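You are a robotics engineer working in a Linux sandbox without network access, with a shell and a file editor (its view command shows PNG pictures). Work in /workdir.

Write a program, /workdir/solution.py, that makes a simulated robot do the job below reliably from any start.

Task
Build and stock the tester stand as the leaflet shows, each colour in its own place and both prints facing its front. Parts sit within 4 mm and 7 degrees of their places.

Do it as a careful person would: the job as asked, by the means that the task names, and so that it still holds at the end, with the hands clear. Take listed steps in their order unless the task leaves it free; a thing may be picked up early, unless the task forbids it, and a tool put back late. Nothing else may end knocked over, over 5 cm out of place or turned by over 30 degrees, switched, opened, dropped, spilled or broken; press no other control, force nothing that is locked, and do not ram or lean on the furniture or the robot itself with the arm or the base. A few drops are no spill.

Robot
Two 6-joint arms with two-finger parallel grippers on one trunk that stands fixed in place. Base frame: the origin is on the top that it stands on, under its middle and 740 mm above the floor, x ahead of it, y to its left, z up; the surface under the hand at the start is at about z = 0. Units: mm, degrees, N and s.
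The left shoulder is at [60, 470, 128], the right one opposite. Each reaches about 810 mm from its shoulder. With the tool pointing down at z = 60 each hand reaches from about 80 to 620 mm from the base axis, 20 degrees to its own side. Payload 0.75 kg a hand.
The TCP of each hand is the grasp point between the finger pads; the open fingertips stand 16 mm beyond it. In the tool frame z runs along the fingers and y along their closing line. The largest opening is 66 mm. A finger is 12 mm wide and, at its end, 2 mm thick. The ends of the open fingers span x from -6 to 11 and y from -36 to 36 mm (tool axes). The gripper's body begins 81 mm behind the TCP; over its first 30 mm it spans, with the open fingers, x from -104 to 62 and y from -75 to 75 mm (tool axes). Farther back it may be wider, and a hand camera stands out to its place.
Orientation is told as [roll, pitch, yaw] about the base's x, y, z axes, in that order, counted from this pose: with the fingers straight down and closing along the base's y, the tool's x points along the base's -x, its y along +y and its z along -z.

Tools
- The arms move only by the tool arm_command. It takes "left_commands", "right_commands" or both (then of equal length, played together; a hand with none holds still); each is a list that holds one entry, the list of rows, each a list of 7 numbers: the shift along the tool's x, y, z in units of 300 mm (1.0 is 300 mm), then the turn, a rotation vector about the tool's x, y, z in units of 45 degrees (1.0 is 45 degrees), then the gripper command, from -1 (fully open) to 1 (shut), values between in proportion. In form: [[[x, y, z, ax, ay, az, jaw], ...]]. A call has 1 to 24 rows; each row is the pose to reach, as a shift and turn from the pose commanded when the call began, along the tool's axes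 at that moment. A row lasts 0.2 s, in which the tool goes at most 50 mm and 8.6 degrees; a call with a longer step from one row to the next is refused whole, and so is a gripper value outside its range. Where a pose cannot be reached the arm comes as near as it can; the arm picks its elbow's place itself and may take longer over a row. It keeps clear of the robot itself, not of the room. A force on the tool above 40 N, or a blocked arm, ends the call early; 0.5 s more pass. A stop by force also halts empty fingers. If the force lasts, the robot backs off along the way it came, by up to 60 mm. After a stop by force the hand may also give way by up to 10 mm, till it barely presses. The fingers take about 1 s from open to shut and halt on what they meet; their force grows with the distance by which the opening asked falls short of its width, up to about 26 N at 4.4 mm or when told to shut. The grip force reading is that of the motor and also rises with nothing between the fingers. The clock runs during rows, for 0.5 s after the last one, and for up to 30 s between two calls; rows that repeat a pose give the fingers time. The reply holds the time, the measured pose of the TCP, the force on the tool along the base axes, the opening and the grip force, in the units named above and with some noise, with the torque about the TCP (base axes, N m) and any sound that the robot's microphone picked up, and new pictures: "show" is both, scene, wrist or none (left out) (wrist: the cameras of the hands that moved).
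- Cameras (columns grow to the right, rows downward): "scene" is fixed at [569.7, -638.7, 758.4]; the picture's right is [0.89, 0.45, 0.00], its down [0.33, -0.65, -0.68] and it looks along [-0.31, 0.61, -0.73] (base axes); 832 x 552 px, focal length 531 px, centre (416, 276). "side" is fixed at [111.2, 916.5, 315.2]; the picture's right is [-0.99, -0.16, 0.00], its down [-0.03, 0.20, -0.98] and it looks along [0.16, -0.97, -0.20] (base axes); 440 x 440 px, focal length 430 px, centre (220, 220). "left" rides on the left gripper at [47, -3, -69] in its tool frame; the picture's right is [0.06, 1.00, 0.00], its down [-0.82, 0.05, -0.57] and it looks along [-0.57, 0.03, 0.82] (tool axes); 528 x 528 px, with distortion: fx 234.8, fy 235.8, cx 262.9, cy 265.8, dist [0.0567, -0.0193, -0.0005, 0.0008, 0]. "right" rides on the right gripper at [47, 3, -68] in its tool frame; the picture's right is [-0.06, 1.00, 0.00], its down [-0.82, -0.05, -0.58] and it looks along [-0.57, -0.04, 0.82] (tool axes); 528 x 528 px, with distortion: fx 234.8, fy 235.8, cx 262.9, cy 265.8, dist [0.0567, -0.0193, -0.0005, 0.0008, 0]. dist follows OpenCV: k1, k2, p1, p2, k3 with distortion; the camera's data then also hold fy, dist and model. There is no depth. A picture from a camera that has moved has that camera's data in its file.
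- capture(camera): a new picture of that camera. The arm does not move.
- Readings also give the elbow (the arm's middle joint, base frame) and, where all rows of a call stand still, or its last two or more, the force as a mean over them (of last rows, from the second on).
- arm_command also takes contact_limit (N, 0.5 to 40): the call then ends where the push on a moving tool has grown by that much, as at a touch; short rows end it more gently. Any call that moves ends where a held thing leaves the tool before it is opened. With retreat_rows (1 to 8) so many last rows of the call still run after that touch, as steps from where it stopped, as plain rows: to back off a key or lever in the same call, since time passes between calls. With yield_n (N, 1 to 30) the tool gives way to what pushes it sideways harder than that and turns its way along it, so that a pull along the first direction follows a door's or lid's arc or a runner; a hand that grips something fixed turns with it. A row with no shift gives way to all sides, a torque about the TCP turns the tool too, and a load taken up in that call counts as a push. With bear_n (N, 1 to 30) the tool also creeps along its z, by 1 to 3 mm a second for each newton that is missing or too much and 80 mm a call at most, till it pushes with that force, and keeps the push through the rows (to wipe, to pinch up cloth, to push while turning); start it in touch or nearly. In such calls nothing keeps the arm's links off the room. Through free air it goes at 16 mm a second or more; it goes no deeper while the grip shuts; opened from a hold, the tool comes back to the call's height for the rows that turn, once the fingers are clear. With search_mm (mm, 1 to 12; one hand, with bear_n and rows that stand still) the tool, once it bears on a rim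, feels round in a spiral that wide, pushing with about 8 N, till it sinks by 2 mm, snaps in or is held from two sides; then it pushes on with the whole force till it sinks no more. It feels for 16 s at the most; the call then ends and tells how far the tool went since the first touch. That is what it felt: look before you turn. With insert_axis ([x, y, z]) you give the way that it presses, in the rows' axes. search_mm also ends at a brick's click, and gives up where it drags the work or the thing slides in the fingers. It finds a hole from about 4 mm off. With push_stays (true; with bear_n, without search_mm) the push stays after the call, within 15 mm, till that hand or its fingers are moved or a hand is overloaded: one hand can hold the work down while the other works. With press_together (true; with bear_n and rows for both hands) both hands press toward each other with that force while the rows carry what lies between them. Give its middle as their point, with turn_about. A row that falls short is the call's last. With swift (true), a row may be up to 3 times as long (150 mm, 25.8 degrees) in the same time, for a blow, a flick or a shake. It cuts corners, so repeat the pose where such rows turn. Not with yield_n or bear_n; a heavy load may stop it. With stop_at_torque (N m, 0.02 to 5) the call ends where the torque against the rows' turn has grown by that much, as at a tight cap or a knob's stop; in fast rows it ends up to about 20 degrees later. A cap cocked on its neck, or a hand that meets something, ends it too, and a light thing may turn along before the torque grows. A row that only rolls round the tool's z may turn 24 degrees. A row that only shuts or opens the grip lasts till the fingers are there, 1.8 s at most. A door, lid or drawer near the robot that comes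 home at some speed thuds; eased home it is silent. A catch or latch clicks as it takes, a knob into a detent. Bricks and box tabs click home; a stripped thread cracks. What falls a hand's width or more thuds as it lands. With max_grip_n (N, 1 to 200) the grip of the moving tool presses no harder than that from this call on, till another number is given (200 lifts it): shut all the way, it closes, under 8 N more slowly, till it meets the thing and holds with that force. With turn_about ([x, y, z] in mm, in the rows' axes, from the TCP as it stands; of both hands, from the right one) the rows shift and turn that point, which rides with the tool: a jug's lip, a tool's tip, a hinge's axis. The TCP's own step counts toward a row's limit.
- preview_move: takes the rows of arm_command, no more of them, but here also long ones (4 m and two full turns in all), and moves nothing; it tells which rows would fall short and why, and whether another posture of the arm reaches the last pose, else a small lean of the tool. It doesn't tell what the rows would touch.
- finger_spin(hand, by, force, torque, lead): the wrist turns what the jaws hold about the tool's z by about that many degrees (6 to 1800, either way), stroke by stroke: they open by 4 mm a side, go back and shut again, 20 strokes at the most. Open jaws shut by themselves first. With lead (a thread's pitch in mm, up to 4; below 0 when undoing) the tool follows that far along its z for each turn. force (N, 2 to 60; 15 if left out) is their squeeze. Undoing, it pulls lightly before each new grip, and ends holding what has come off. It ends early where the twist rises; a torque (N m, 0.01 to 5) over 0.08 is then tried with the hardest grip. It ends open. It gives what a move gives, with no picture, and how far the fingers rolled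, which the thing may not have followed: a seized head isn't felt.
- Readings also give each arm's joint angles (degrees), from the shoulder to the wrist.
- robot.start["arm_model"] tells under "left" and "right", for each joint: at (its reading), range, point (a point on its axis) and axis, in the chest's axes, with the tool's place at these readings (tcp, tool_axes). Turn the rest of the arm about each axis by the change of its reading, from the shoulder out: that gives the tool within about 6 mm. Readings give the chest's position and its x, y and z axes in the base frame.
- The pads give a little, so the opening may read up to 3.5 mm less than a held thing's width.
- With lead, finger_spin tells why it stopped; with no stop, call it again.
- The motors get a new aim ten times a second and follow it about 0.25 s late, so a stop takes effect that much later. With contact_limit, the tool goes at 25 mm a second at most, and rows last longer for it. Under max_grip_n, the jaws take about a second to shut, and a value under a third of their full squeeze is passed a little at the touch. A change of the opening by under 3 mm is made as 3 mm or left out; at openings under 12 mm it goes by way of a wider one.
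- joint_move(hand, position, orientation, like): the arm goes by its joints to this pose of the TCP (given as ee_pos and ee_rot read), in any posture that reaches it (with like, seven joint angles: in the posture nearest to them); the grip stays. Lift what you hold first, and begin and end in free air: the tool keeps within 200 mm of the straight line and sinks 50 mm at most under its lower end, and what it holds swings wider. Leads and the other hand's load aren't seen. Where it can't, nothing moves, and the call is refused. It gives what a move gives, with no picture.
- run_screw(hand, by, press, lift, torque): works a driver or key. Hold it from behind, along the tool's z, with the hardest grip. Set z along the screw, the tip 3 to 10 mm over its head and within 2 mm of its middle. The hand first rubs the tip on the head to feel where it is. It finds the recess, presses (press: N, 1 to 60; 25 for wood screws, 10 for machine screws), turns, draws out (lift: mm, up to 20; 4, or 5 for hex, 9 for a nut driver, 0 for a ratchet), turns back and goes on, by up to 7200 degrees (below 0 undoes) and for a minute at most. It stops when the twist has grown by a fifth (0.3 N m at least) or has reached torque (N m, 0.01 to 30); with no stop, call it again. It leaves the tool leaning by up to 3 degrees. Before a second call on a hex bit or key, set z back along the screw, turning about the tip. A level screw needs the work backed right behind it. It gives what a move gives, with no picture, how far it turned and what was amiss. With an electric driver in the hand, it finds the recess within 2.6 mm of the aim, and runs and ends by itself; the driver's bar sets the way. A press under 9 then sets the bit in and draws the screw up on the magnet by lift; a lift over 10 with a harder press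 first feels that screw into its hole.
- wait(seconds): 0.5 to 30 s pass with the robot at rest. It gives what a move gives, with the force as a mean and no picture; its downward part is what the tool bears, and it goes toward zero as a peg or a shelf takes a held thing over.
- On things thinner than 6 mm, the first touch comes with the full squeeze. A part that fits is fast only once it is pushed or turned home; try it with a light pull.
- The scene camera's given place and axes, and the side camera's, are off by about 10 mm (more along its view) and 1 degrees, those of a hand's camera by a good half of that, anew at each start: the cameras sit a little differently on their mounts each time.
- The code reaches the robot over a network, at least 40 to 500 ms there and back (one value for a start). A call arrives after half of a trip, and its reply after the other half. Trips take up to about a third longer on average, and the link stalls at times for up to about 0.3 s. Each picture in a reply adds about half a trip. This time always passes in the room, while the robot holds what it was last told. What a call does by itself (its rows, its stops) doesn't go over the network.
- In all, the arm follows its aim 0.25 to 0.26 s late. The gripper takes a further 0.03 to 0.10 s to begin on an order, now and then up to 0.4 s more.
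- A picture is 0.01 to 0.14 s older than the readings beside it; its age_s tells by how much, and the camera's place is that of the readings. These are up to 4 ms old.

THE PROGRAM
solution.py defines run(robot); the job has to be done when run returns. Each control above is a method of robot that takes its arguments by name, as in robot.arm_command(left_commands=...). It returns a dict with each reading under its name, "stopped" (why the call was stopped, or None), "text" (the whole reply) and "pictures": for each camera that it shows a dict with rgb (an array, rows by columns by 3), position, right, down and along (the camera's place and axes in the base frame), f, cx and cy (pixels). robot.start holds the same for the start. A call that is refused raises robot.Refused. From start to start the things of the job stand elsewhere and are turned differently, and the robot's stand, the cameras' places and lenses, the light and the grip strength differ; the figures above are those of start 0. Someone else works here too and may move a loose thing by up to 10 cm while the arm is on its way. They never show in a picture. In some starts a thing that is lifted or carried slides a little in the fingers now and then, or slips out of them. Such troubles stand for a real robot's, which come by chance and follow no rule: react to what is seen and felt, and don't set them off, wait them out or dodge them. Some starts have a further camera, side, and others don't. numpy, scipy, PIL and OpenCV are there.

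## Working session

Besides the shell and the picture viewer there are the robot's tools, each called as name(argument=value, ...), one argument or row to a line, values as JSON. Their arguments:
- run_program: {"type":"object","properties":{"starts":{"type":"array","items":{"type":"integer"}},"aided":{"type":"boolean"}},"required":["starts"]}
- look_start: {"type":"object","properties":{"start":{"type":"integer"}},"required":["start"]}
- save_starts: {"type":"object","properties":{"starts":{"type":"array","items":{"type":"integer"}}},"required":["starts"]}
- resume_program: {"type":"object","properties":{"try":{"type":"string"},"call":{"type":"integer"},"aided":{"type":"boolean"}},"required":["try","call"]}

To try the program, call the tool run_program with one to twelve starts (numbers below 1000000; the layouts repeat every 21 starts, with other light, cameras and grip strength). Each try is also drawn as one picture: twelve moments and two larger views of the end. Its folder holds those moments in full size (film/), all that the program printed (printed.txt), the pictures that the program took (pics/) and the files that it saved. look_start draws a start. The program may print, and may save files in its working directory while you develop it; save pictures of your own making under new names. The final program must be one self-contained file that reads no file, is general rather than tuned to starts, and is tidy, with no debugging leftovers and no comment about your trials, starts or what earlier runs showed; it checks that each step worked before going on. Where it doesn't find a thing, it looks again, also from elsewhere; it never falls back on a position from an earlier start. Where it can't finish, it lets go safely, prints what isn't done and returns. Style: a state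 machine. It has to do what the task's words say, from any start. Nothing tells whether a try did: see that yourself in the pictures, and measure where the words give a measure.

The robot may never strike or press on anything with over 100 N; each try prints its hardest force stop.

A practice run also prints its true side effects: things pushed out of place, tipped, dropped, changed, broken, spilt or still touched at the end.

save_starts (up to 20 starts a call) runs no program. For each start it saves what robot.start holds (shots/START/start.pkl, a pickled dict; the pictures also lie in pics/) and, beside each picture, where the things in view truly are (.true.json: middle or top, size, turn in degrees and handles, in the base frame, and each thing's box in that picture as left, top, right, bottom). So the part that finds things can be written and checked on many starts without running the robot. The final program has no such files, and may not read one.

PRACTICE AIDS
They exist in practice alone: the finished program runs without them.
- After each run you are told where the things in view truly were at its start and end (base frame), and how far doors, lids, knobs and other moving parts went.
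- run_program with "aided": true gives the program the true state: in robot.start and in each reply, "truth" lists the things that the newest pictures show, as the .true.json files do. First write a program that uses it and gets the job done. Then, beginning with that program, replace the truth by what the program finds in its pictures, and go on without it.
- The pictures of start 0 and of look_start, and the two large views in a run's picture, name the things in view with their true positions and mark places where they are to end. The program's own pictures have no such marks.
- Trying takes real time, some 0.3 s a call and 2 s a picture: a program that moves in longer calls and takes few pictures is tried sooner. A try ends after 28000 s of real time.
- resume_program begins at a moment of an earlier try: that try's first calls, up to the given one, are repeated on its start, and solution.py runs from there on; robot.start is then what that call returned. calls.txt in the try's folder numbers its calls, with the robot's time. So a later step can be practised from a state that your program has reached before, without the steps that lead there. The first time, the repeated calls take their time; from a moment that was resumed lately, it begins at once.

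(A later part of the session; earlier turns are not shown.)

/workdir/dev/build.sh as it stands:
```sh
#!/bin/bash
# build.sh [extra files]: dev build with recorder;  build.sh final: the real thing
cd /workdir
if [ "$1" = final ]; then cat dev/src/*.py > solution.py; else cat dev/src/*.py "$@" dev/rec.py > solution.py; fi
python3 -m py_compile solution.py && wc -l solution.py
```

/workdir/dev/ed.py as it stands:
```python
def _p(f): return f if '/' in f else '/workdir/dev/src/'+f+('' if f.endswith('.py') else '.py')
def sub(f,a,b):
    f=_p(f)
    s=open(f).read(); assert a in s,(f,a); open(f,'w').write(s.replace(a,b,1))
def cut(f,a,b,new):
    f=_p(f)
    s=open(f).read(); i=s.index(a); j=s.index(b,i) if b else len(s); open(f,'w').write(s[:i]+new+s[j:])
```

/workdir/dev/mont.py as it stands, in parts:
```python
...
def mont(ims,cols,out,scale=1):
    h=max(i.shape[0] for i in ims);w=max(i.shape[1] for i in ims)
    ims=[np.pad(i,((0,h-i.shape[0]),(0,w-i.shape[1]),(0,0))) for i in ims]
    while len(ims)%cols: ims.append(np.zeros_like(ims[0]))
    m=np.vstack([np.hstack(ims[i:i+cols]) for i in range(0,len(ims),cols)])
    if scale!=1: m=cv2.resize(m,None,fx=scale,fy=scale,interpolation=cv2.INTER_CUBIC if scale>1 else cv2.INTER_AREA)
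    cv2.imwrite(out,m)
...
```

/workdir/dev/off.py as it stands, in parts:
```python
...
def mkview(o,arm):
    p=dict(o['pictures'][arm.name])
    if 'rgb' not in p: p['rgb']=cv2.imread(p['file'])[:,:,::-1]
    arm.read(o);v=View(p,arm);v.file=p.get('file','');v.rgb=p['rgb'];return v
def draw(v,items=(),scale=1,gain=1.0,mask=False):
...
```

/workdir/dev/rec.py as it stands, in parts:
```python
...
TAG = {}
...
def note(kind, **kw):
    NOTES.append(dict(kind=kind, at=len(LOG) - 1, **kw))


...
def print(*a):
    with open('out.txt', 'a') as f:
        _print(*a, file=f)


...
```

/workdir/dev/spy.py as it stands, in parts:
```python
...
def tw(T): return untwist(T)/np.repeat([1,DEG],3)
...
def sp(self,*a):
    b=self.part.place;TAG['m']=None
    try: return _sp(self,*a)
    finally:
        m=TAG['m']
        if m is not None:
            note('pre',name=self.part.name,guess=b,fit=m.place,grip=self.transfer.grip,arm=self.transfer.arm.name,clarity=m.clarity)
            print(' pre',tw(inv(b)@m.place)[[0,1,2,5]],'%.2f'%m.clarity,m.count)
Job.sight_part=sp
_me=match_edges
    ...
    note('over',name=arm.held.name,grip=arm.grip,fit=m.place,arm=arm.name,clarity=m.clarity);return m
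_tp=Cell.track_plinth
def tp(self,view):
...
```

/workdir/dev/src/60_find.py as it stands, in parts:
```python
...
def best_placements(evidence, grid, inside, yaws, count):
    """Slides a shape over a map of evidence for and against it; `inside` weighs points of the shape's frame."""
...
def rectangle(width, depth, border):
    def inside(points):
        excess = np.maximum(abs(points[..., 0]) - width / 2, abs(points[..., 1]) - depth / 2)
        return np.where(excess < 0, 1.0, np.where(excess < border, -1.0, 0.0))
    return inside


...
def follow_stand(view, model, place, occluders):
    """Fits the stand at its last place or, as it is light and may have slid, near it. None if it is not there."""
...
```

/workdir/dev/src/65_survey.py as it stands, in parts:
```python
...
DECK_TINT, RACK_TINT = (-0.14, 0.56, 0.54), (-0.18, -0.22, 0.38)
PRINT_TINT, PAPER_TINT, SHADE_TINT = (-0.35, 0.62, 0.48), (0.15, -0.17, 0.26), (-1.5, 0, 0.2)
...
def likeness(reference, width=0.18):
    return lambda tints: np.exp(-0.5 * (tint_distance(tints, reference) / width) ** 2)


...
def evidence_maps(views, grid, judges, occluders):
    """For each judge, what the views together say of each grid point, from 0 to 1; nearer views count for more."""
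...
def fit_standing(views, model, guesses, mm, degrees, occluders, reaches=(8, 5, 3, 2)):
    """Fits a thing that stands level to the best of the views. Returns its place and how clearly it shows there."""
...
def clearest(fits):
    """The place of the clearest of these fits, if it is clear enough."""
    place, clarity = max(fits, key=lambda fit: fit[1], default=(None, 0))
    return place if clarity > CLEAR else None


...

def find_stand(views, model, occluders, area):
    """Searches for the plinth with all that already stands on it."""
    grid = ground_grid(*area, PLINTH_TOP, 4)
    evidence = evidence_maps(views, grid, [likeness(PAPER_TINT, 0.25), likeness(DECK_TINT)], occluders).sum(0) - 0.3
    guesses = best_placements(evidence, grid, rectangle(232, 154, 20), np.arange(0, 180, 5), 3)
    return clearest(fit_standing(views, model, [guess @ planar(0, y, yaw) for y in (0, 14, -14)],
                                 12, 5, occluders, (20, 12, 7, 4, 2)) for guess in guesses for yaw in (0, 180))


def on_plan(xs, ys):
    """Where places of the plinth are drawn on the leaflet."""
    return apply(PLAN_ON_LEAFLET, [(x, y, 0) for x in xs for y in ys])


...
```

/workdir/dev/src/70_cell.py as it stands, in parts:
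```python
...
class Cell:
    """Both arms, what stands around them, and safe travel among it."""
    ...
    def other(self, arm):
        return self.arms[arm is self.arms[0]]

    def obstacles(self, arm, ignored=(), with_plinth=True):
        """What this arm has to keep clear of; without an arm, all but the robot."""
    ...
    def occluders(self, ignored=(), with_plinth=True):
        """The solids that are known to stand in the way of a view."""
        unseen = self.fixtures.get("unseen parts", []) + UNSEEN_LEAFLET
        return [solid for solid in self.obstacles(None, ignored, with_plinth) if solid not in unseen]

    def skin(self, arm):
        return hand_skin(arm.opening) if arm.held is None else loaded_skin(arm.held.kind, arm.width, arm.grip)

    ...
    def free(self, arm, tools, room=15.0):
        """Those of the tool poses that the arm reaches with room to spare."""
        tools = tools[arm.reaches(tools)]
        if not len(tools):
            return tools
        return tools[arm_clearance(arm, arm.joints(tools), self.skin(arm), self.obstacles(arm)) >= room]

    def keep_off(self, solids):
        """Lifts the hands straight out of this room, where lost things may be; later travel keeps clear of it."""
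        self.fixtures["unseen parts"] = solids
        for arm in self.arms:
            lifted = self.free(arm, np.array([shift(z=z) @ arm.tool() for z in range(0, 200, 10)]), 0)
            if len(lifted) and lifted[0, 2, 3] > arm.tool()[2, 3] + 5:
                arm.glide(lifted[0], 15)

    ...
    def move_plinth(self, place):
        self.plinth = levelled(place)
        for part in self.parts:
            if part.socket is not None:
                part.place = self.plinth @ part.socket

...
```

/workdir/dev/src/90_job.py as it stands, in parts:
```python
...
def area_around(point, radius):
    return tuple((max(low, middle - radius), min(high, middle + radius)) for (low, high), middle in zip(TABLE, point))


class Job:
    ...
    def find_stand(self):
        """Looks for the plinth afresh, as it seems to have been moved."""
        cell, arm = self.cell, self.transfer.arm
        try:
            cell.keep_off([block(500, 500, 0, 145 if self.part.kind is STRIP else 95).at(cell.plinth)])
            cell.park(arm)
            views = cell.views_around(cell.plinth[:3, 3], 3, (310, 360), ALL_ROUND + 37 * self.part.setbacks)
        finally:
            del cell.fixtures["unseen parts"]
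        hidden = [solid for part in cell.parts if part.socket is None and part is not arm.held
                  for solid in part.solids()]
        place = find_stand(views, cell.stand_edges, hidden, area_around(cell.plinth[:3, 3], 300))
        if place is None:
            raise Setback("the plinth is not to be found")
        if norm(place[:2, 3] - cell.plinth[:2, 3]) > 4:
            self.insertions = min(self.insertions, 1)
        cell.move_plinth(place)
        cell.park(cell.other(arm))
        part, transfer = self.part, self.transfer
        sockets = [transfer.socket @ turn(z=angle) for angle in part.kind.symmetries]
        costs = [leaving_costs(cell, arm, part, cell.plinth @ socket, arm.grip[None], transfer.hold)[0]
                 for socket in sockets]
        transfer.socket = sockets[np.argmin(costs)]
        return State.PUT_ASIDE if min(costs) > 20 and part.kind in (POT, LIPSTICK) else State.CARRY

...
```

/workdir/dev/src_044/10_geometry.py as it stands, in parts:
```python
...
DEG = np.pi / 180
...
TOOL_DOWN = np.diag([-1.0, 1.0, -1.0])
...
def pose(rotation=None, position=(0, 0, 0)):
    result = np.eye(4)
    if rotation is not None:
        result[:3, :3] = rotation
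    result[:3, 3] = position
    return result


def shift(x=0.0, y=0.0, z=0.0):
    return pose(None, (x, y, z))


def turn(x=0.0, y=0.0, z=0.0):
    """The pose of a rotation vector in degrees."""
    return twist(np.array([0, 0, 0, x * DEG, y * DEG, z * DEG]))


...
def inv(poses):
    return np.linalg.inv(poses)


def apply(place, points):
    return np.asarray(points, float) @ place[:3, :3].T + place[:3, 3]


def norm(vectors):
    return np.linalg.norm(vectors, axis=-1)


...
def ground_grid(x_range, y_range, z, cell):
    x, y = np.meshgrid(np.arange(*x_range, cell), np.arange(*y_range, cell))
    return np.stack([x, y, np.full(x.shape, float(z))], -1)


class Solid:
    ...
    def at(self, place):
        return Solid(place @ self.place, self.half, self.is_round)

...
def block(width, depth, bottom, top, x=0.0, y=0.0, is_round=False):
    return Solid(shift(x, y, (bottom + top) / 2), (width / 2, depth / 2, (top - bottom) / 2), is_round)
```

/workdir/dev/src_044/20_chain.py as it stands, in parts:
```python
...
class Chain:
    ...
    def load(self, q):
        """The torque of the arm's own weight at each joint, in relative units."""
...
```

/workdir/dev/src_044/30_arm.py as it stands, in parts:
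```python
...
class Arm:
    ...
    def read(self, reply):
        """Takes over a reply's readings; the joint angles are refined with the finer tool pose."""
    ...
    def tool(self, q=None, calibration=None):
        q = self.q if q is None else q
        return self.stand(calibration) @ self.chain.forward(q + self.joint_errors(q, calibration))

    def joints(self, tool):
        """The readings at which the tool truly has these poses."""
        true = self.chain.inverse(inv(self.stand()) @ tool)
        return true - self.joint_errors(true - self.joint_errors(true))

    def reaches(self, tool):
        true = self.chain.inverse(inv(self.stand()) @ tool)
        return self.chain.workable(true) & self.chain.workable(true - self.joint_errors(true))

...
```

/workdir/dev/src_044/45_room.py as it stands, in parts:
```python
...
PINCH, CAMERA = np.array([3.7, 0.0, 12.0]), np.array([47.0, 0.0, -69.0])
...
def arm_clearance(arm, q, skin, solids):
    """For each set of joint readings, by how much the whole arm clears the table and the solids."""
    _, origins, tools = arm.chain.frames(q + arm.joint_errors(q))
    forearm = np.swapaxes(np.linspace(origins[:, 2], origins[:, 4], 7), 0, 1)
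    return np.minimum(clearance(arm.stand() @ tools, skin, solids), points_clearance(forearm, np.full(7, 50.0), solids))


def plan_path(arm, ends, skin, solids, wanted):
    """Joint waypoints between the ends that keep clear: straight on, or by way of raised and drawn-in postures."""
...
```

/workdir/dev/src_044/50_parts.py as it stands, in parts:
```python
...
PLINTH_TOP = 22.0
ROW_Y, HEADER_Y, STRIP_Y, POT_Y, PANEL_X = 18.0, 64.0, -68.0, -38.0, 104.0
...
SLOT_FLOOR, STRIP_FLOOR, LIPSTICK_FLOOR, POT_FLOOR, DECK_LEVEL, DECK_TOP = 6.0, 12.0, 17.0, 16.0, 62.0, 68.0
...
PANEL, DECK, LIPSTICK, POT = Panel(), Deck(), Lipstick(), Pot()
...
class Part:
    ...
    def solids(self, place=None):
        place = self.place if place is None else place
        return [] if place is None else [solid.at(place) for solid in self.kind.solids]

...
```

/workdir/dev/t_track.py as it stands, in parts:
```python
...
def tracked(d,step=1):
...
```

run_program(
  starts=[204,203,197,200],
)

```text
start 204: the program ran to its end; ended at 1531 s after 666 calls; force stops 0; side effects: none; picture: runs/046_start204/film.png
truly, at the start (base frame, mm): tester plinth middle [182.0, -24.0, 11.0], turned -70.0 degrees; side panel middle [216.0, 290.0, 38.0], turned -90.0 degrees; side panel middle [216.0, 210.0, 38.0], turned -90.0 degrees; header card middle [381.0, 250.0, 72.0], turned -90.0 degrees; front strip middle [306.0, 250.0, 22.0], turned -90.0 degrees; lipstick deck middle [382.0, -248.0, 17.0], turned -85.0 degrees; beige lipstick middle [97.0, -238.0, 37.0], turned -55.0 degrees; pink lipstick middle [524.0, -337.0, 37.0], turned 80.0 degrees; orange lipstick middle [403.0, -74.0, 37.0], turned 117.0 degrees; red lipstick middle [388.0, 39.0, 37.0], turned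 129.0 degrees; purple lipstick middle [244.0, -228.0, 37.0], turned -89.0 degrees; brown lipstick middle [311.0, -235.0, 37.0], turned 5.0 degrees; green balm pot middle [343.0, -55.0, 14.0], turned 65.0 degrees; yellow balm pot middle [312.0, -413.0, 14.0], turned 66.0 degrees; blue balm pot middle [162.0, -238.0, 14.0], turned 56.0 degrees; leaflet middle [572.0, -20.0, 133.0], turned -88.0 degrees
truly, at the end (base frame, mm): tester plinth middle [182.0, -25.0, 11.0], turned -69.0 degrees; side panel middle [163.0, 79.0, 40.0], turned -69.0 degrees; side panel middle [236.0, -116.0, 40.0], turned 111.0 degrees; header card middle [243.0, -3.0, 74.0], turned -69.0 degrees; front strip middle [119.0, -48.0, 30.0], turned -69.0 degrees; lipstick deck middle [200.0, -18.0, 65.0], turned -69.0 degrees; beige lipstick middle [173.0, 55.0, 54.0], turned 21.0 degrees; pink lipstick middle [184.0, 26.0, 54.0], turned 111.0 degrees; orange lipstick middle [194.0, -3.0, 54.0], turned 111.0 degrees; red lipstick middle [206.0, -33.0, 54.0], turned 21.0 degrees; purple lipstick middle [216.0, -62.0, 54.0], turned -159.0 degrees; brown lipstick middle [227.0, -90.0, 54.0], turned 21.0 degrees; green balm pot middle [123.0, 26.0, 30.0], turned -64.0 degrees; yellow balm pot middle [148.0, -39.0, 30.0], turned 177.0 degrees; blue balm pot middle [171.0, -102.0, 30.0], turned 107.0 degrees; round overcap middle [262.0, 531.0, 15.0], turned -90.0 degrees
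calls 667 pictures 158 cpu 191 t 1531.3

start 203: the program ran to its end; ended at 1656 s after 698 calls; force stops 0; side effects: none; picture: runs/046_start203/film.png
truly, at the start (base frame, mm): tester plinth middle [213.0, 106.0, 11.0], turned 179.0 degrees; side panel middle [166.0, 340.0, 38.0], turned -90.0 degrees; side panel middle [166.0, 260.0, 38.0], turned -90.0 degrees; header card middle [331.0, 300.0, 72.0], turned -90.0 degrees; front strip middle [256.0, 300.0, 22.0], turned -90.0 degrees; lipstick deck middle [339.0, -198.0, 17.0], turned -85.0 degrees; beige lipstick middle [237.0, -258.0, 37.0], turned 17.0 degrees; pink lipstick middle [230.0, -23.0, 37.0], turned 39.0 degrees; orange lipstick middle [189.0, -75.0, 37.0], turned -77.0 degrees; red lipstick middle [114.0, -70.0, 37.0], turned 47.0 degrees; purple lipstick middle [320.0, -8.0, 37.0], turned 21.0 degrees; brown lipstick middle [438.0, -204.0, 37.0], turned 135.0 degrees; green balm pot middle [390.0, 60.0, 14.0], turned -162.0 degrees; yellow balm pot middle [303.0, -383.0, 14.0], turned 166.0 degrees; blue balm pot middle [198.0, -314.0, 14.0], turned 152.0 degrees; leaflet middle [532.0, 38.0, 133.0], turned -91.0 degrees
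truly, at the end (base frame, mm): tester plinth middle [215.0, 107.0, 11.0], turned 179.0 degrees; side panel middle [110.0, 91.0, 40.0], turned 179.0 degrees; side panel middle [318.0, 87.0, 40.0], turned -1.0 degrees; header card middle [213.0, 43.0, 74.0], turned 179.0 degrees; front strip middle [216.0, 175.0, 30.0], turned 179.0 degrees; lipstick deck middle [215.0, 89.0, 65.0], turned -1.0 degrees; beige lipstick middle [292.0, 88.0, 54.0], turned 179.0 degrees; pink lipstick middle [261.0, 88.0, 54.0], turned 179.0 degrees; orange lipstick middle [230.0, 88.0, 54.0], turned -91.0 degrees; red lipstick middle [200.0, 89.0, 54.0], turned -91.0 degrees; purple lipstick middle [169.0, 89.0, 54.0], turned -91.0 degrees; brown lipstick middle [137.0, 91.0, 54.0], turned -91.0 degrees; green balm pot middle [283.0, 143.0, 30.0], turned -43.0 degrees; yellow balm pot middle [215.0, 144.0, 30.0], turned 42.0 degrees; blue balm pot middle [147.0, 145.0, 30.0], turned 119.0 degrees; round overcap middle [268.0, 582.0, 15.0], turned -90.0 degrees
calls 699 pictures 165 cpu 337 t 1656.4

start 197: the program ran to its end; ended at 1482 s after 693 calls; force stops 0; side effects: none; picture: runs/046_start197/film.png
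truly, at the start (base frame, mm): tester plinth middle [360.0, -19.0, 11.0], turned -13.0 degrees; side panel middle [266.0, 240.0, 38.0], turned -90.0 degrees; side panel middle [266.0, 160.0, 38.0], turned -90.0 degrees; header card middle [431.0, 200.0, 72.0], turned -90.0 degrees; front strip middle [356.0, 200.0, 22.0], turned -90.0 degrees; lipstick deck middle [451.0, -295.0, 17.0], turned -90.0 degrees; beige lipstick middle [288.0, -309.0, 37.0], turned 93.0 degrees; pink lipstick middle [154.0, -132.0, 37.0], turned 80.0 degrees; orange lipstick middle [533.0, -313.0, 37.0], turned 81.0 degrees; red lipstick middle [141.0, -259.0, 37.0], turned 66.0 degrees; purple lipstick middle [329.0, -379.0, 37.0], turned 140.0 degrees; brown lipstick middle [283.0, -150.0, 37.0], turned 56.0 degrees; green balm pot middle [459.0, -485.0, 14.0], turned -5.0 degrees; yellow balm pot middle [180.0, -360.0, 14.0], turned 3.0 degrees; blue balm pot middle [344.0, -218.0, 14.0], turned 144.0 degrees; gold pump middle [409.0, 560.0, 51.0], turned -90.0 degrees
truly, at the end (base frame, mm): tester plinth middle [361.0, -24.0, 11.0], turned -12.0 degrees; side panel middle [264.0, 16.0, 40.0], turned -12.0 degrees; side panel middle [467.0, -28.0, 40.0], turned -12.0 degrees; header card middle [375.0, 39.0, 74.0], turned -12.0 degrees; front strip middle [348.0, -91.0, 30.0], turned -12.0 degrees; lipstick deck middle [366.0, -6.0, 65.0], turned -12.0 degrees; beige lipstick middle [291.0, 11.0, 54.0], turned 168.0 degrees; pink lipstick middle [320.0, 5.0, 54.0], turned 78.0 degrees; orange lipstick middle [351.0, -2.0, 54.0], turned 78.0 degrees; red lipstick middle [381.0, -8.0, 54.0], turned -12.0 degrees; purple lipstick middle [412.0, -15.0, 54.0], turned -12.0 degrees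; brown lipstick middle [442.0, -21.0, 54.0], turned 78.0 degrees; green balm pot middle [288.0, -46.0, 30.0], turned 119.0 degrees; yellow balm pot middle [354.0, -60.0, 30.0], turned -73.0 degrees; blue balm pot middle [420.0, -74.0, 30.0], turned -48.0 degrees; gold pump middle [361.0, 560.0, 51.0], turned -90.0 degrees
calls 694 pictures 159 cpu 179 t 1482.1

start 200: the program ran to its end; ended at 1712 s after 657 calls; force stops 0; side effects: none; picture: runs/046_start200/film.png
truly, at the start (base frame, mm): tester plinth middle [271.0, 98.0, 11.0], turned -4.0 degrees; side panel middle [166.0, 340.0, 38.0], turned -90.0 degrees; side panel middle [166.0, 260.0, 38.0], turned -90.0 degrees; header card middle [331.0, 300.0, 72.0], turned -90.0 degrees; front strip middle [256.0, 300.0, 22.0], turned -90.0 degrees; lipstick deck middle [357.0, -201.0, 17.0], turned -88.0 degrees; beige lipstick middle [63.0, -103.0, 37.0], turned 139.0 degrees; pink lipstick middle [201.0, -348.0, 37.0], turned 129.0 degrees; orange lipstick middle [309.0, -42.0, 37.0], turned 156.0 degrees; red lipstick middle [224.0, -15.0, 37.0], turned 20.0 degrees; purple lipstick middle [251.0, -344.0, 37.0], turned -174.0 degrees; brown lipstick middle [163.0, -236.0, 37.0], turned -75.0 degrees; green balm pot middle [176.0, -182.0, 14.0], turned -96.0 degrees; yellow balm pot middle [-21.0, -240.0, 14.0], turned 53.0 degrees; blue balm pot middle [148.0, -301.0, 14.0], turned -80.0 degrees; wooden rest middle [357.0, -201.0, 7.0], turned -88.0 degrees
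truly, at the end (base frame, mm): tester plinth middle [271.0, 99.0, 11.0], turned -4.0 degrees; side panel middle [168.0, 124.0, 40.0], turned -4.0 degrees; side panel middle [376.0, 110.0, 40.0], turned -4.0 degrees; header card middle [275.0, 162.0, 74.0], turned -4.0 degrees; front strip middle [267.0, 31.0, 30.0], turned -4.0 degrees; lipstick deck middle [272.0, 117.0, 65.0], turned 176.0 degrees; beige lipstick middle [194.0, 122.0, 54.0], turned 176.0 degrees; pink lipstick middle [226.0, 121.0, 54.0], turned 176.0 degrees; orange lipstick middle [256.0, 117.0, 54.0], turned 86.0 degrees; red lipstick middle [288.0, 115.0, 54.0], turned 86.0 degrees; purple lipstick middle [318.0, 114.0, 54.0], turned 86.0 degrees; brown lipstick middle [350.0, 112.0, 54.0], turned 176.0 degrees; green balm pot middle [201.0, 67.0, 30.0], turned -85.0 degrees; yellow balm pot middle [268.0, 62.0, 30.0], turned 34.0 degrees; blue balm pot middle [336.0, 57.0, 30.0], turned 80.0 degrees; round overcap middle [268.0, 582.0, 15.0], turned -90.0 degrees
calls 658 pictures 158 cpu 197 t 1711.4
```

```bash
cd /workdir && for d in runs/046_*; do echo $d; grep -v "^ \|^==\|^survey call\|^search call" $d/out.txt | cut -c1-120 | uniq -c; grep "^ stand" $d/out.txt; done; cat > /tmp/t.py <<'E'
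import pickle,glob,numpy as np
for d in sorted(glob.glob('/workdir/runs/046_*')):
    n=[x for x in pickle.load(open(d+'/notes.pkl','rb')) if x['kind']=='plinth']
    print(d[-8:],len(n))
E
python3 /tmp/t.py
```

```text
runs/046_start197
      3 insert: staged stall of the lipstick deck
      1 insert: the lipstick deck has stopped 13 mm above its seat
      1 insert: the lipstick deck has stopped 14 mm above its seat
      3 insert: staged stall of the yellow balm pot
      1 find stand: the plinth is not to be found
      3 insert: staged stall of the front strip
      1 find stand: no free way for the left arm
      2 insert: the front strip has stopped 6 mm above its seat
      1 insert: the front strip has not found its slot
      1 find stand: no free way for the left arm
      1 The tester stand is built and stocked.
 stand [-1.21  1.75  0.    0.    0.   -0.16] State.CARRY
runs/046_start200
      3 insert: staged stall of the first side panel
      3 insert: staged stall of the red lipstick
      1 insert: the red lipstick has stopped 51 mm above its seat
      3 insert: staged stall of the header card
      1 find stand: the plinth is not to be found
      1 The tester stand is built and stocked.
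 stand [-0.48  0.54  0.    0.    0.   -0.04] State.CARRY
 stand [-0.33 -0.47  0.    0.    0.    0.07] State.CARRY
runs/046_start203
      3 insert: staged stall of the lipstick deck
      1 approach: the yellow balm pot is not where it was
      3 insert: staged stall of the yellow balm pot
      3 insert: staged stall of the front strip
      1 The tester stand is built and stocked.
 stand [0.22 1.18 0.   0.   0.   0.16] State.CARRY
 stand [37.81  0.39  0.    0.    0.   -0.22] State.CARRY
 stand [-0.86  0.07  0.    0.    0.   -0.14] State.CARRY
runs/046_start204
      3 insert: staged stall of the lipstick deck
      3 insert: staged stall of the yellow balm pot
      3 insert: staged stall of the front strip
      1 find stand: no free way for the left arm
      1 verify: the front strip does not sit right
      1 The tester stand is built and stocked.
 stand [ 0.21  0.12  0.    0.    0.   -0.03] State.CARRY
 stand [-0.22 -0.19  0.    0.    0.   -0.1 ] State.CARRY
start197 79
start200 83
start203 72
start204 77
```

```bash
cd /workdir && cat > dev/t_stand.py <<'E'
exec(open('/workdir/dev/t_track.py').read().split("if __name__")[0])
def stand_cases(d):
    log=load(d);groups=[]
    for i,o in enumerate(log):
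        if (o['tag'] or '').startswith('find_stand') and o['pictures']:
            if groups and log[groups[-1][-1]]['tag']==o['tag'] and all(x['tag']==o['tag'] for x in log[groups[-1][-1]:i]): groups[-1].append(i)
            else: groups.append([i])
    for c,v,n,tag in tracked(d):
        if groups and n['view']>groups[0][0]:
            g=groups.pop(0);views=[mkview(log[i],a) for i in g for a in c.arms if a.name in log[i]['pictures']]
            name=log[g[0]]['tag'][11:]
            hidden=[s for p in c.parts if p.socket is None and p.name!=name for s in p.solids()]
            c.move_plinth(n['fit']);yield c,views,hidden,name
if __name__=='__main__':
    ims=[]
    for d in sys.argv[1:]:
        for c,views,hidden,name in stand_cases(d):
            t0=time.process_time();p=find_stand(views,c.stand_edges,hidden,area_around(c.plinth[:3,3],300));dt=time.process_time()-t0
            true=fit_standing(views,c.stand_edges,[c.plinth],3,1,hidden)
            print(d[-3:],name,len(views),None if p is None else tw(inv(c.plinth)@p)[[0,1,5]],'true clarity %.2f'%true[1],'cpu %.0f'%dt,flush=True)
            if p is None or norm(p[:2,3]-c.plinth[:2,3])>5: ims+=[draw(v,[(c.stand_edges,c.plinth)]) for v in views]
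    if ims: mont(ims,3,'/workdir/v/a.png',0.7)
E
python3 dev/t_stand.py runs/046_*
```

```text
197 lipstick deck 3 [ 0.03  0.82 -0.1 ] true clarity 0.88 cpu 3
197 yellow balm pot 3 None true clarity 0.81 cpu 3
200 first side panel 3 [-0.36  0.69 -0.01] true clarity 0.88 cpu 3
200 red lipstick 3 [-0.23  0.15  0.13] true clarity 0.80 cpu 4
200 header card 3 None true clarity 0.70 cpu 3
203 lipstick deck 3 [ 0.36  1.38 -0.06] true clarity 0.89 cpu 3
203 yellow balm pot 3 [  8.74 -16.68   1.53] true clarity 0.20 cpu 4
203 front strip 3 [-1.13 -0.02 -0.1 ] true clarity 0.74 cpu 5
204 lipstick deck 3 [0.67 0.97 0.13] true clarity 0.89 cpu 3
204 yellow balm pot 3 [-0.19 -0.16 -0.28] true clarity 0.76 cpu 3
```

View /workdir/v/a.png

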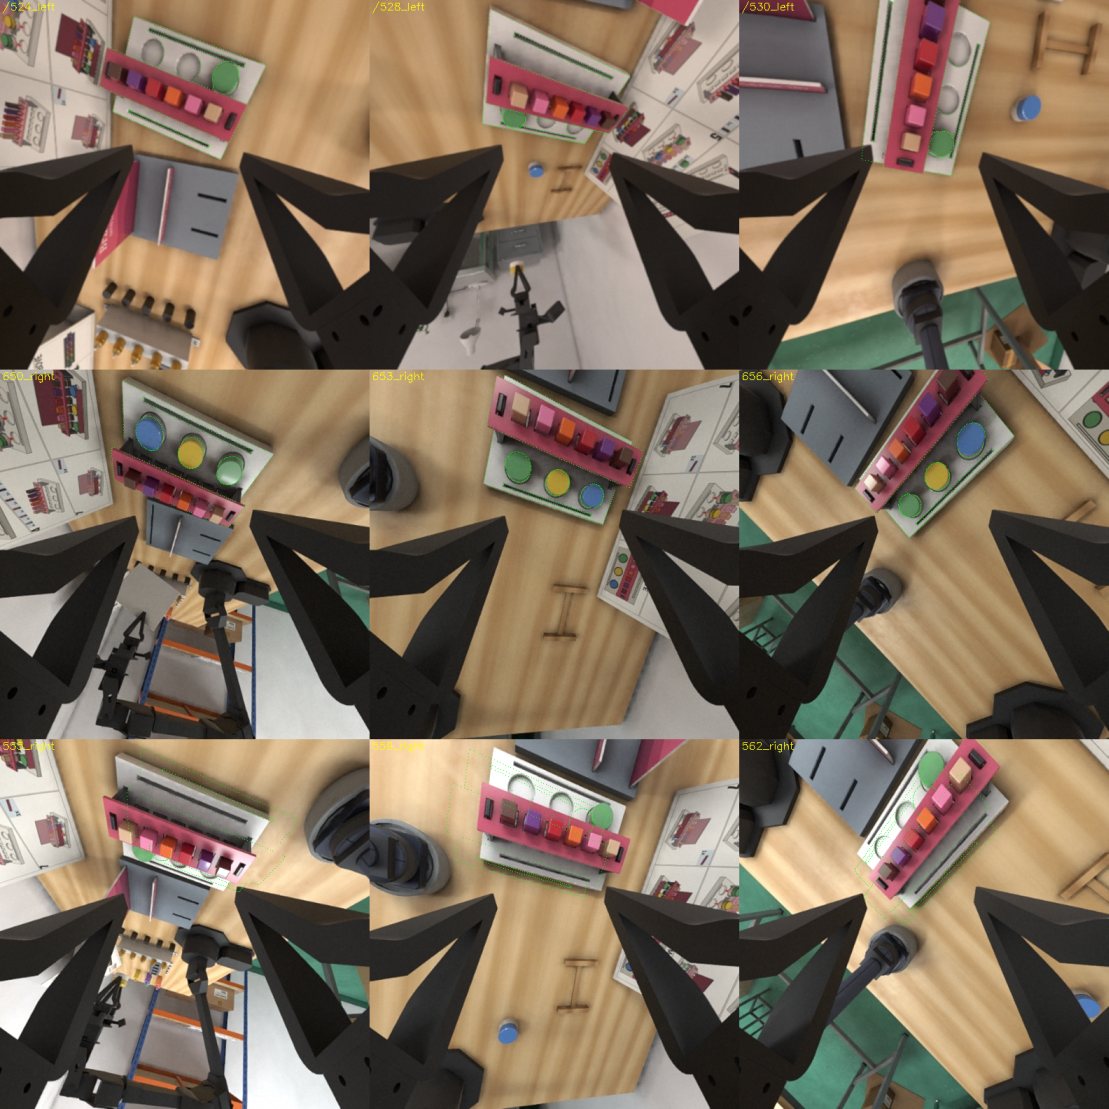

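```bash
cd /workdir && python3 - <<'E'
exec(open('dev/ed.py').read())
s=open('dev/src/65_survey.py').read()
a=s[s.index('def find_stand('):s.index('def on_plan(')]
sub('65_survey',a,'''def find_stand(views, model, has_deck, occluders, area):
    """Searches for the plinth with all that already stands on it, by its own colour or by that of the deck."""
    level, tint, depth, row = (DECK_TOP, DECK_TINT, 56, ROW_Y) if has_deck else (PLINTH_TOP, PAPER_TINT, 154, 0)
    grid = ground_grid(*area, level, 4)
    evidence = evidence_maps(views, grid, [likeness(tint, 0.25)], occluders)[0] - 0.2
    guesses = best_placements(evidence, grid, rectangle(232, depth, 16), np.arange(0, 180, 3), 3)
    slides = [shift(x, y - row) for x, y in ((0, 0), (0, 14), (0, -14), (20, 0), (-20, 0))]
    return clearest(fit_standing(views, model, guess @ turn(z=yaw) @ slides, 12, 5, occluders, (20, 12, 7, 4, 2))
                    for guess in guesses for yaw in (0, 180))


''')
sub('90_job','''        hidden = [solid for part in cell.parts if part.socket is None and part is not arm.held
                  for solid in part.solids()]
        place = find_stand(views, cell.stand_edges, hidden, area_around(cell.plinth[:3, 3], 300))
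''','''        members = [part for part in cell.parts if part.socket is not None]
        place = find_stand(views, cell.stand_edges, any(part.kind is DECK for part in members),
                           cell.occluders(members + [arm.held], with_plinth=False), area_around(cell.plinth[:3, 3], 300))
''')
s=open('dev/spy.py').read()
s=s.replace("_tp=Cell.track_plinth","_fo=follow_stand\ndef follow_stand(*a):\n    m=_fo(*a);TAG['m']=m or TAG['m'];return m\n_tp=Cell.track_plinth").replace("'%.2f'%m.clarity,m.count)\n    note('plinth'","'%.2f %.2f'%(m.firmness,m.clarity),m.count,'LOST'*(r is None))\n    note('plinth'")
open('dev/spy.py','w').write(s)
s=open('dev/t_stand.py').read()
s=s.replace("hidden=[s for p in c.parts if p.socket is None and p.name!=name for s in p.solids()]","hidden=c.occluders([p for p in c.parts if p.socket is not None or p.name==name],False)").replace("find_stand(views,c.stand_edges,hidden","find_stand(views,c.stand_edges,c.parts[2].socket is not None,hidden")
open('dev/t_stand.py','w').write(s)
E
python3 dev/t_stand.py runs/046_*; sed -n 60,127p dev/src/45_room.py
```

```text
197 lipstick deck 3 [ 0.03  0.81 -0.1 ] true clarity 0.88 cpu 5
197 yellow balm pot 3 [0.17 0.64 0.02] true clarity 0.81 cpu 7
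200 first side panel 3 [-0.36  0.69 -0.01] true clarity 0.88 cpu 5
200 red lipstick 3 [-0.23  0.15  0.13] true clarity 0.80 cpu 6
200 header card 3 [-0.36 -0.33  0.33] true clarity 0.70 cpu 8
203 lipstick deck 3 [ 0.35  1.38 -0.06] true clarity 0.89 cpu 5
203 yellow balm pot 3 [-33.07 -17.91   1.61] true clarity 0.20 cpu 7
203 front strip 3 [-1.13 -0.02 -0.1 ] true clarity 0.74 cpu 8
204 lipstick deck 3 [0.66 0.97 0.12] true clarity 0.89 cpu 5
204 yellow balm pot 3 [-0.18 -0.17 -0.28] true clarity 0.76 cpu 7

def arm_clearance(arm, q, skin, solids):
    """For each set of joint readings, by how much the whole arm clears the table and the solids."""
    _, origins, tools = arm.chain.frames(q + arm.joint_errors(q))
    forearm = np.swapaxes(np.linspace(origins[:, 2], origins[:, 4], 7), 0, 1)
    return np.minimum(clearance(arm.stand() @ tools, skin, solids), points_clearance(forearm, np.full(7, 50.0), solids))


def plan_path(arm, ends, skin, solids, wanted):
    """Joint waypoints between the ends that keep clear: straight on, or by way of raised and drawn-in postures."""
    levers = np.array([700, 700, 500, 250, 250, 130])
    goal = ends[1]
    room = np.minimum(arm_clearance(arm, ends, skin, solids) - 1.5, wanted)

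    def is_clear(start, end):
        samples = np.linspace(start, end, int(abs(end - start) @ levers / 20) + 3)
        needed = np.minimum((room + 0.06 * (abs(samples[:, None] - ends) @ levers)).min(1), wanted)
        return all((arm_clearance(arm, samples[part], skin, solids) >= needed[part]).all()
                   for part in (slice(2, None, 5), slice(None)) if len(samples[part]))

    def detours(end):
        tool = arm.tool(end)
        inward = (arm.chain.shoulder - tool[:3, 3]) * [1, 1, 0]
        inward /= norm(inward)
        steps = np.array(list(itertools.product((0, 30, 70, 130, 200), (0, 30, 90, 170), (0, -50, 50))))[1:]
        tools = np.array([shift(*step @ [UP, inward, np.cross(UP, inward)]) @ tool for step in steps])
        q = arm.joints(tools)
        usable = arm.reaches(tools) & (abs(q - end).max(1) < 80 * DEG)
        return [(0, end)] + [(abs(step) @ [1, 1, 2], via)
                             for step, via in zip(steps[usable], q[usable]) if is_clear(end, via)]

    if is_clear(*ends):
        return [goal]
    pairs = sorted(itertools.product(*map(detours, ends)), key=lambda pair: pair[0][0] + pair[1][0])
    for (_, first), (_, second) in pairs[1:60] + pairs[60::len(pairs) // 150 + 1]:
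        if is_clear(first, second):
            return [first, second, goal]
    return None


def attitudes(yaws, tilts, leans=(0,)):
    """Tool orientations: turned about the vertical, tilted about the closing line, leant across it."""
    return np.array([turn(z=yaw) @ pose(TOOL_DOWN) @ turn(y=tilt) @ turn(x=lean)
                     for yaw in yaws for tilt in tilts for lean in leans])


def viewpoints(arm, target, distances, orientations):
    """Tool poses from which the camera has the target in the middle of what the fingers leave free."""
    sight = np.array([-0.12, 0, 0.99])
    return np.concatenate([shift(*target) @ orientations @ shift(*-(arm.mount()[:3, 3] + distance * sight))
                           for distance in distances])


def informative(arm, tools, count):
    """The joint readings, among these tool poses, that tell most about the arm's errors."""
    q = arm.joints(tools)
    systems = []
    for angles, tool, load in zip(q, tools, arm.chain.load(q)):
        jacobian = arm.chain.jacobian(angles, apply(tool, (0, 0, 120))) / np.repeat([0.4, 0.2 * DEG], 3)[:, None]
        systems.append(np.hstack([jacobian, (jacobian * load)[:, 1:5], np.eye(6)[:, [0, 1, 5]] * [2.5, 2.5, 300]]))
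    gains = np.swapaxes(systems, 1, 2) @ systems
    known = np.diag(1 / np.r_[Arm.CALIBRATION_SPREAD[:10], 50, 50, 1] ** 2)
    chosen = []
    for _ in range(count):
        chosen.append(np.linalg.slogdet(known + gains)[1].argmax())
        known = known + gains[chosen[-1]]
        gains[abs(q - q[chosen[-1]]).max(1) < 22 * DEG] = 0
    return q[chosen]
```

```bash
cd /workdir && cat > /tmp/t.py <<'E'
exec(open('/workdir/dev/t_track.py').read().split("if __name__")[0])
for d in ('runs/046_start204','runs/046_start197'):
    log=load(d);notes=pickle.load(open(d+'/notes.pkl','rb'))
    idx=[i for i,o in enumerate(log) if o['tag']=='find_stand front strip'];print(d,idx,[log[i]['call'] for i in idx])
    for c,v,n,tag in tracked(d):
        if n['view']>idx[0]: break
    over=[n for n in notes if n['kind']=='over' and n['at']<idx[0]][-1]
    a=c.arms[over['arm']=='right'];p=c.parts[-1];a.held=p;a.grip=over['grip'];a.width=3;p.socket=None
    for i in (idx[0]-1,idx[0]):
        for b in c.arms: b.read(log[i])
        c.fixtures['unseen parts']=[block(500,500,0,145).at(c.plinth)]
        goal=a.joints(pose(TOOL_DOWN,a.chain.shoulder*[0,.92,0]+[280,0,230]))
        print(a.name,a.q/DEG,a.tool()[:3,3],goal/DEG,arm_clearance(a,np.array([a.q,goal]),c.skin(a),c.obstacles(a)),apply(a.grip,PINCH),a.grip[2,:3])
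        print(apply(a.tool(goal)@inv(a.grip),p.kind.skin).min(0),apply(a.tool(goal)@inv(a.grip),p.kind.skin).max(0))
        print([plan_path(a,np.array([a.q,goal]),c.skin(a),c.obstacles(a),w) is not None for w in (12,3)])
E
python3 /tmp/t.py
```

```text
runs/046_start204 [] []Traceback (most recent call last):
  File "/tmp/t.py", line 6, in <module>
    if n['view']>idx[0]: break
                 ~~~^^^
IndexError: list index out of range
```

```bash
cd /workdir && sed -i "s/idx=\[i for i,o in enumerate(log) if o\['tag'\]=='find_stand front strip'\];/idx=[i for i,o in enumerate(log) if o['tag']=='recover front strip' and log[i+1]['tag']!=o['tag']][2:];/; s/for i in (idx\[0\]-1,idx\[0\]):/for i in idx[:1]:/" /tmp/t.py && cat >> /tmp/t.py <<'E'
        T=np.array([shift(z=z)@a.tool() for z in range(0,200,20)]);print(a.reaches(T),arm_clearance(a,a.joints(T),c.skin(a),c.obstacles(a)))
E
python3 /tmp/t.py
```

```text
runs/046_start204 [617] ['arm_command']
left [-82.29  42.43  52.2   -0.3   83.57 -13.13] [133.48 -80.25  84.74] [ -9.63 -25.98 114.6   -1.04  92.36 -10.12] [-74.21  25.  ] [31.96  0.35 24.55] [-0.12  0.01 -0.99]
[157.25 429.75 187.34] [330.32 434.18 243.21]
[False, False]
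[ True  True  True  True  True  True False False False False] [-74.21 -74.23 -62.36 -42.36 -22.36  -2.36  15.22  25.    22.46  15.65]
runs/046_start197 [610, 632, 649, 662] ['arm_command', 'arm_command', 'arm_command', 'arm_command']
left [-68.25  53.15  32.41  10.4   84.59 -56.52] [323.44 -78.15  89.07] [-10.2  -26.01 114.81  -0.51  90.6  -10.3 ] [-74.44  25.  ] [-34.52   0.    21.44] [-0.17  0.   -0.99]
[222.94 430.4  176.84] [396.57 434.4  240.82]
[False, False]
[ True  True False False False False False False False False] [-74.44 -74.18 -56.41 -38.78 -21.74  -5.31  10.5   25.    25.    25.  ]
```

```bash
cd /workdir && grep -n "def raised_by_shoulder" -A10 dev/src/30_arm.py; grep -n "def glide" -A16 dev/src/30_arm.py;  grep -n "def reaches" -A8 dev/src/30_arm.py; grep -n "def follow" -A14 dev/src/30_arm.py
```

```text
177:    def raised_by_shoulder(self, q, point, height):
178-        """The joint readings after the shoulder alone has raised a point of the tool frame."""
179-        return q + np.eye(6)[1] * height / self.chain.jacobian(q, apply(self.chain.forward(q), point))[2, 1]
180-
181-    def lower_by_shoulder(self, point, depth):
182-        """Lowers a point of the tool frame on a sure arc, while friction holds all other joints still."""
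183-        resting = np.clip((self.aim - self.aim_for(self.q)) / self.friction(self.q), -0.3, 0.3)
184-        resting[1] = 1
185-        self._ease_to(self.aim_for(self.raised_by_shoulder(self.q, point, -depth), resting), 5)
186-
187-    def set_opening(self, opening, rows=5):
132:    def glide(self, goal, step=7.0, **options):
133-        """Takes the tool along the straight line to this pose."""
134-        start = self.tool()
135-        way = untwist(inv(start) @ goal)
136-        shares = np.linspace(0, 1, int(max(norm(way[:3]) / step, norm(way[3:]) / (3 * DEG))) + 2)[1:]
137-        self.follow(self.joints(np.array([start @ twist(share * way) for share in shares])), **options)
138-
139-    def error(self, goal, point):
140-        """How far a point of the tool frame, and the tool's turn, are from the goal."""
141-        tool = self.tool()
142-        return np.r_[apply(goal, point) - apply(tool, point), untwist(goal @ inv(tool))[3:]]
143-
144-    def settle(self, goal, point, mm, degrees, rounds, frame=np.eye(4)):
145-        """Nudges the joints till the point and the tool's turn are near the goal.
146-
147-        The tolerances in mm are along the frame's axes. Returns the error that is left, in tolerances.
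148-        """
65:    def reaches(self, tool):
66-        true = self.chain.inverse(inv(self.stand()) @ tool)
67-        return self.chain.workable(true) & self.chain.workable(true - self.joint_errors(true))
68-
69-    def friction(self, q):
70-        return self.FRICTION + self.LOAD_FRICTION * abs(self.chain.load(q))
71-
72-    def aim_for(self, q, heading=0.0):
73-        """The aims under which the joints come to rest at these readings when they arrive with this heading."""
119:    def follow(self, path, speed=35.0, rest=3, is_free=True):
120-        """Runs through joint waypoints, leading each joint by its friction."""
121-        aims, last, heading = [self.aim], self.q, np.zeros(6)
122-        for waypoint in path:
123-            is_moving = abs(waypoint - last) > 0.05 * DEG
124-            heading = np.where(is_moving, np.sign(waypoint - last), heading)
125-            aims += self._rows_between(aims[-1], self.aim_for(waypoint, heading), speed)
126-            last = waypoint
127-        before = self.q
128-        self.play(aims[1:] + aims[-1:] * rest)
129-        if is_free:
130-            self._learn_bias(heading * ((self.q - before) * heading > 0.4 * DEG))
131-
132-    def glide(self, goal, step=7.0, **options):
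133-        """Takes the tool along the straight line to this pose."""
```

```bash
cd /workdir && python3 - <<'E'
exec(open('dev/ed.py').read())
sub('70_cell','''        """Lifts the hands straight out of this room, where lost things may be; later travel keeps clear of it."""
        self.fixtures["unseen parts"] = solids
        for arm in self.arms:
            lifted = self.free(arm, np.array([shift(z=z) @ arm.tool() for z in range(0, 200, 10)]), 0)
''','''        """Lifts the hands out of this room, where lost things may be; later travel keeps clear of it."""
        self.fixtures["unseen parts"] = solids
        for arm in self.arms:
            straight = [shift(z=z) @ arm.tool() for z in range(0, 200, 10)]
            by_shoulder = [arm.tool(arm.q - np.eye(6)[1] * angle * DEG) for angle in range(25)]
            lifted = self.free(arm, np.array(straight + by_shoulder), 0)
''')
E
cat >> /tmp/t.py <<'E'
        def glide(goal,*k): 
            q=a.joints(goal);print('lift to',goal[:3,3],q/DEG,[plan_path(a,np.array([q,GOAL]),c.skin(a),c.obstacles(a),w) is not None for w in (12,3)])
        GOAL=goal;a.glide=glide;c.other(a).glide=lambda *k:print('other');c.keep_off(c.fixtures['unseen parts'])
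E
python3 /tmp/t.py | grep "lift\|other"; awk 'length>120' dev/src/*.py; dev/build.sh dev/spy.py
```

```text
lift to [133.01 -77.27 201.16] [-82.29  30.43  52.2   -0.3   83.57 -13.13] [True, True]
lift to [322.45 -75.94 195.07] [-68.25  43.15  32.41  10.4   84.59 -56.52] [True, True]
                           cell.occluders(members + [arm.held], with_plinth=False), area_around(cell.plinth[:3, 3], 300))
2825 solution.py
```

```bash
cd /workdir && python3 - <<'E'
exec(open('dev/ed.py').read())
sub('90_job','''        place = find_stand(views, cell.stand_edges, any(part.kind is DECK for part in members),
                           cell.occluders(members + [arm.held], with_plinth=False), area_around(cell.plinth[:3, 3], 300))
''','''        occluders = cell.occluders(members + [arm.held], with_plinth=False)
        place = find_stand(views, cell.stand_edges, any(part.kind is DECK for part in members), occluders,
                           area_around(cell.plinth[:3, 3], 300))
''')
E
awk 'length>120' dev/src/*.py; dev/build.sh dev/spy.py; cp -r dev/src dev/src_047
```

```text
2826 solution.py
```

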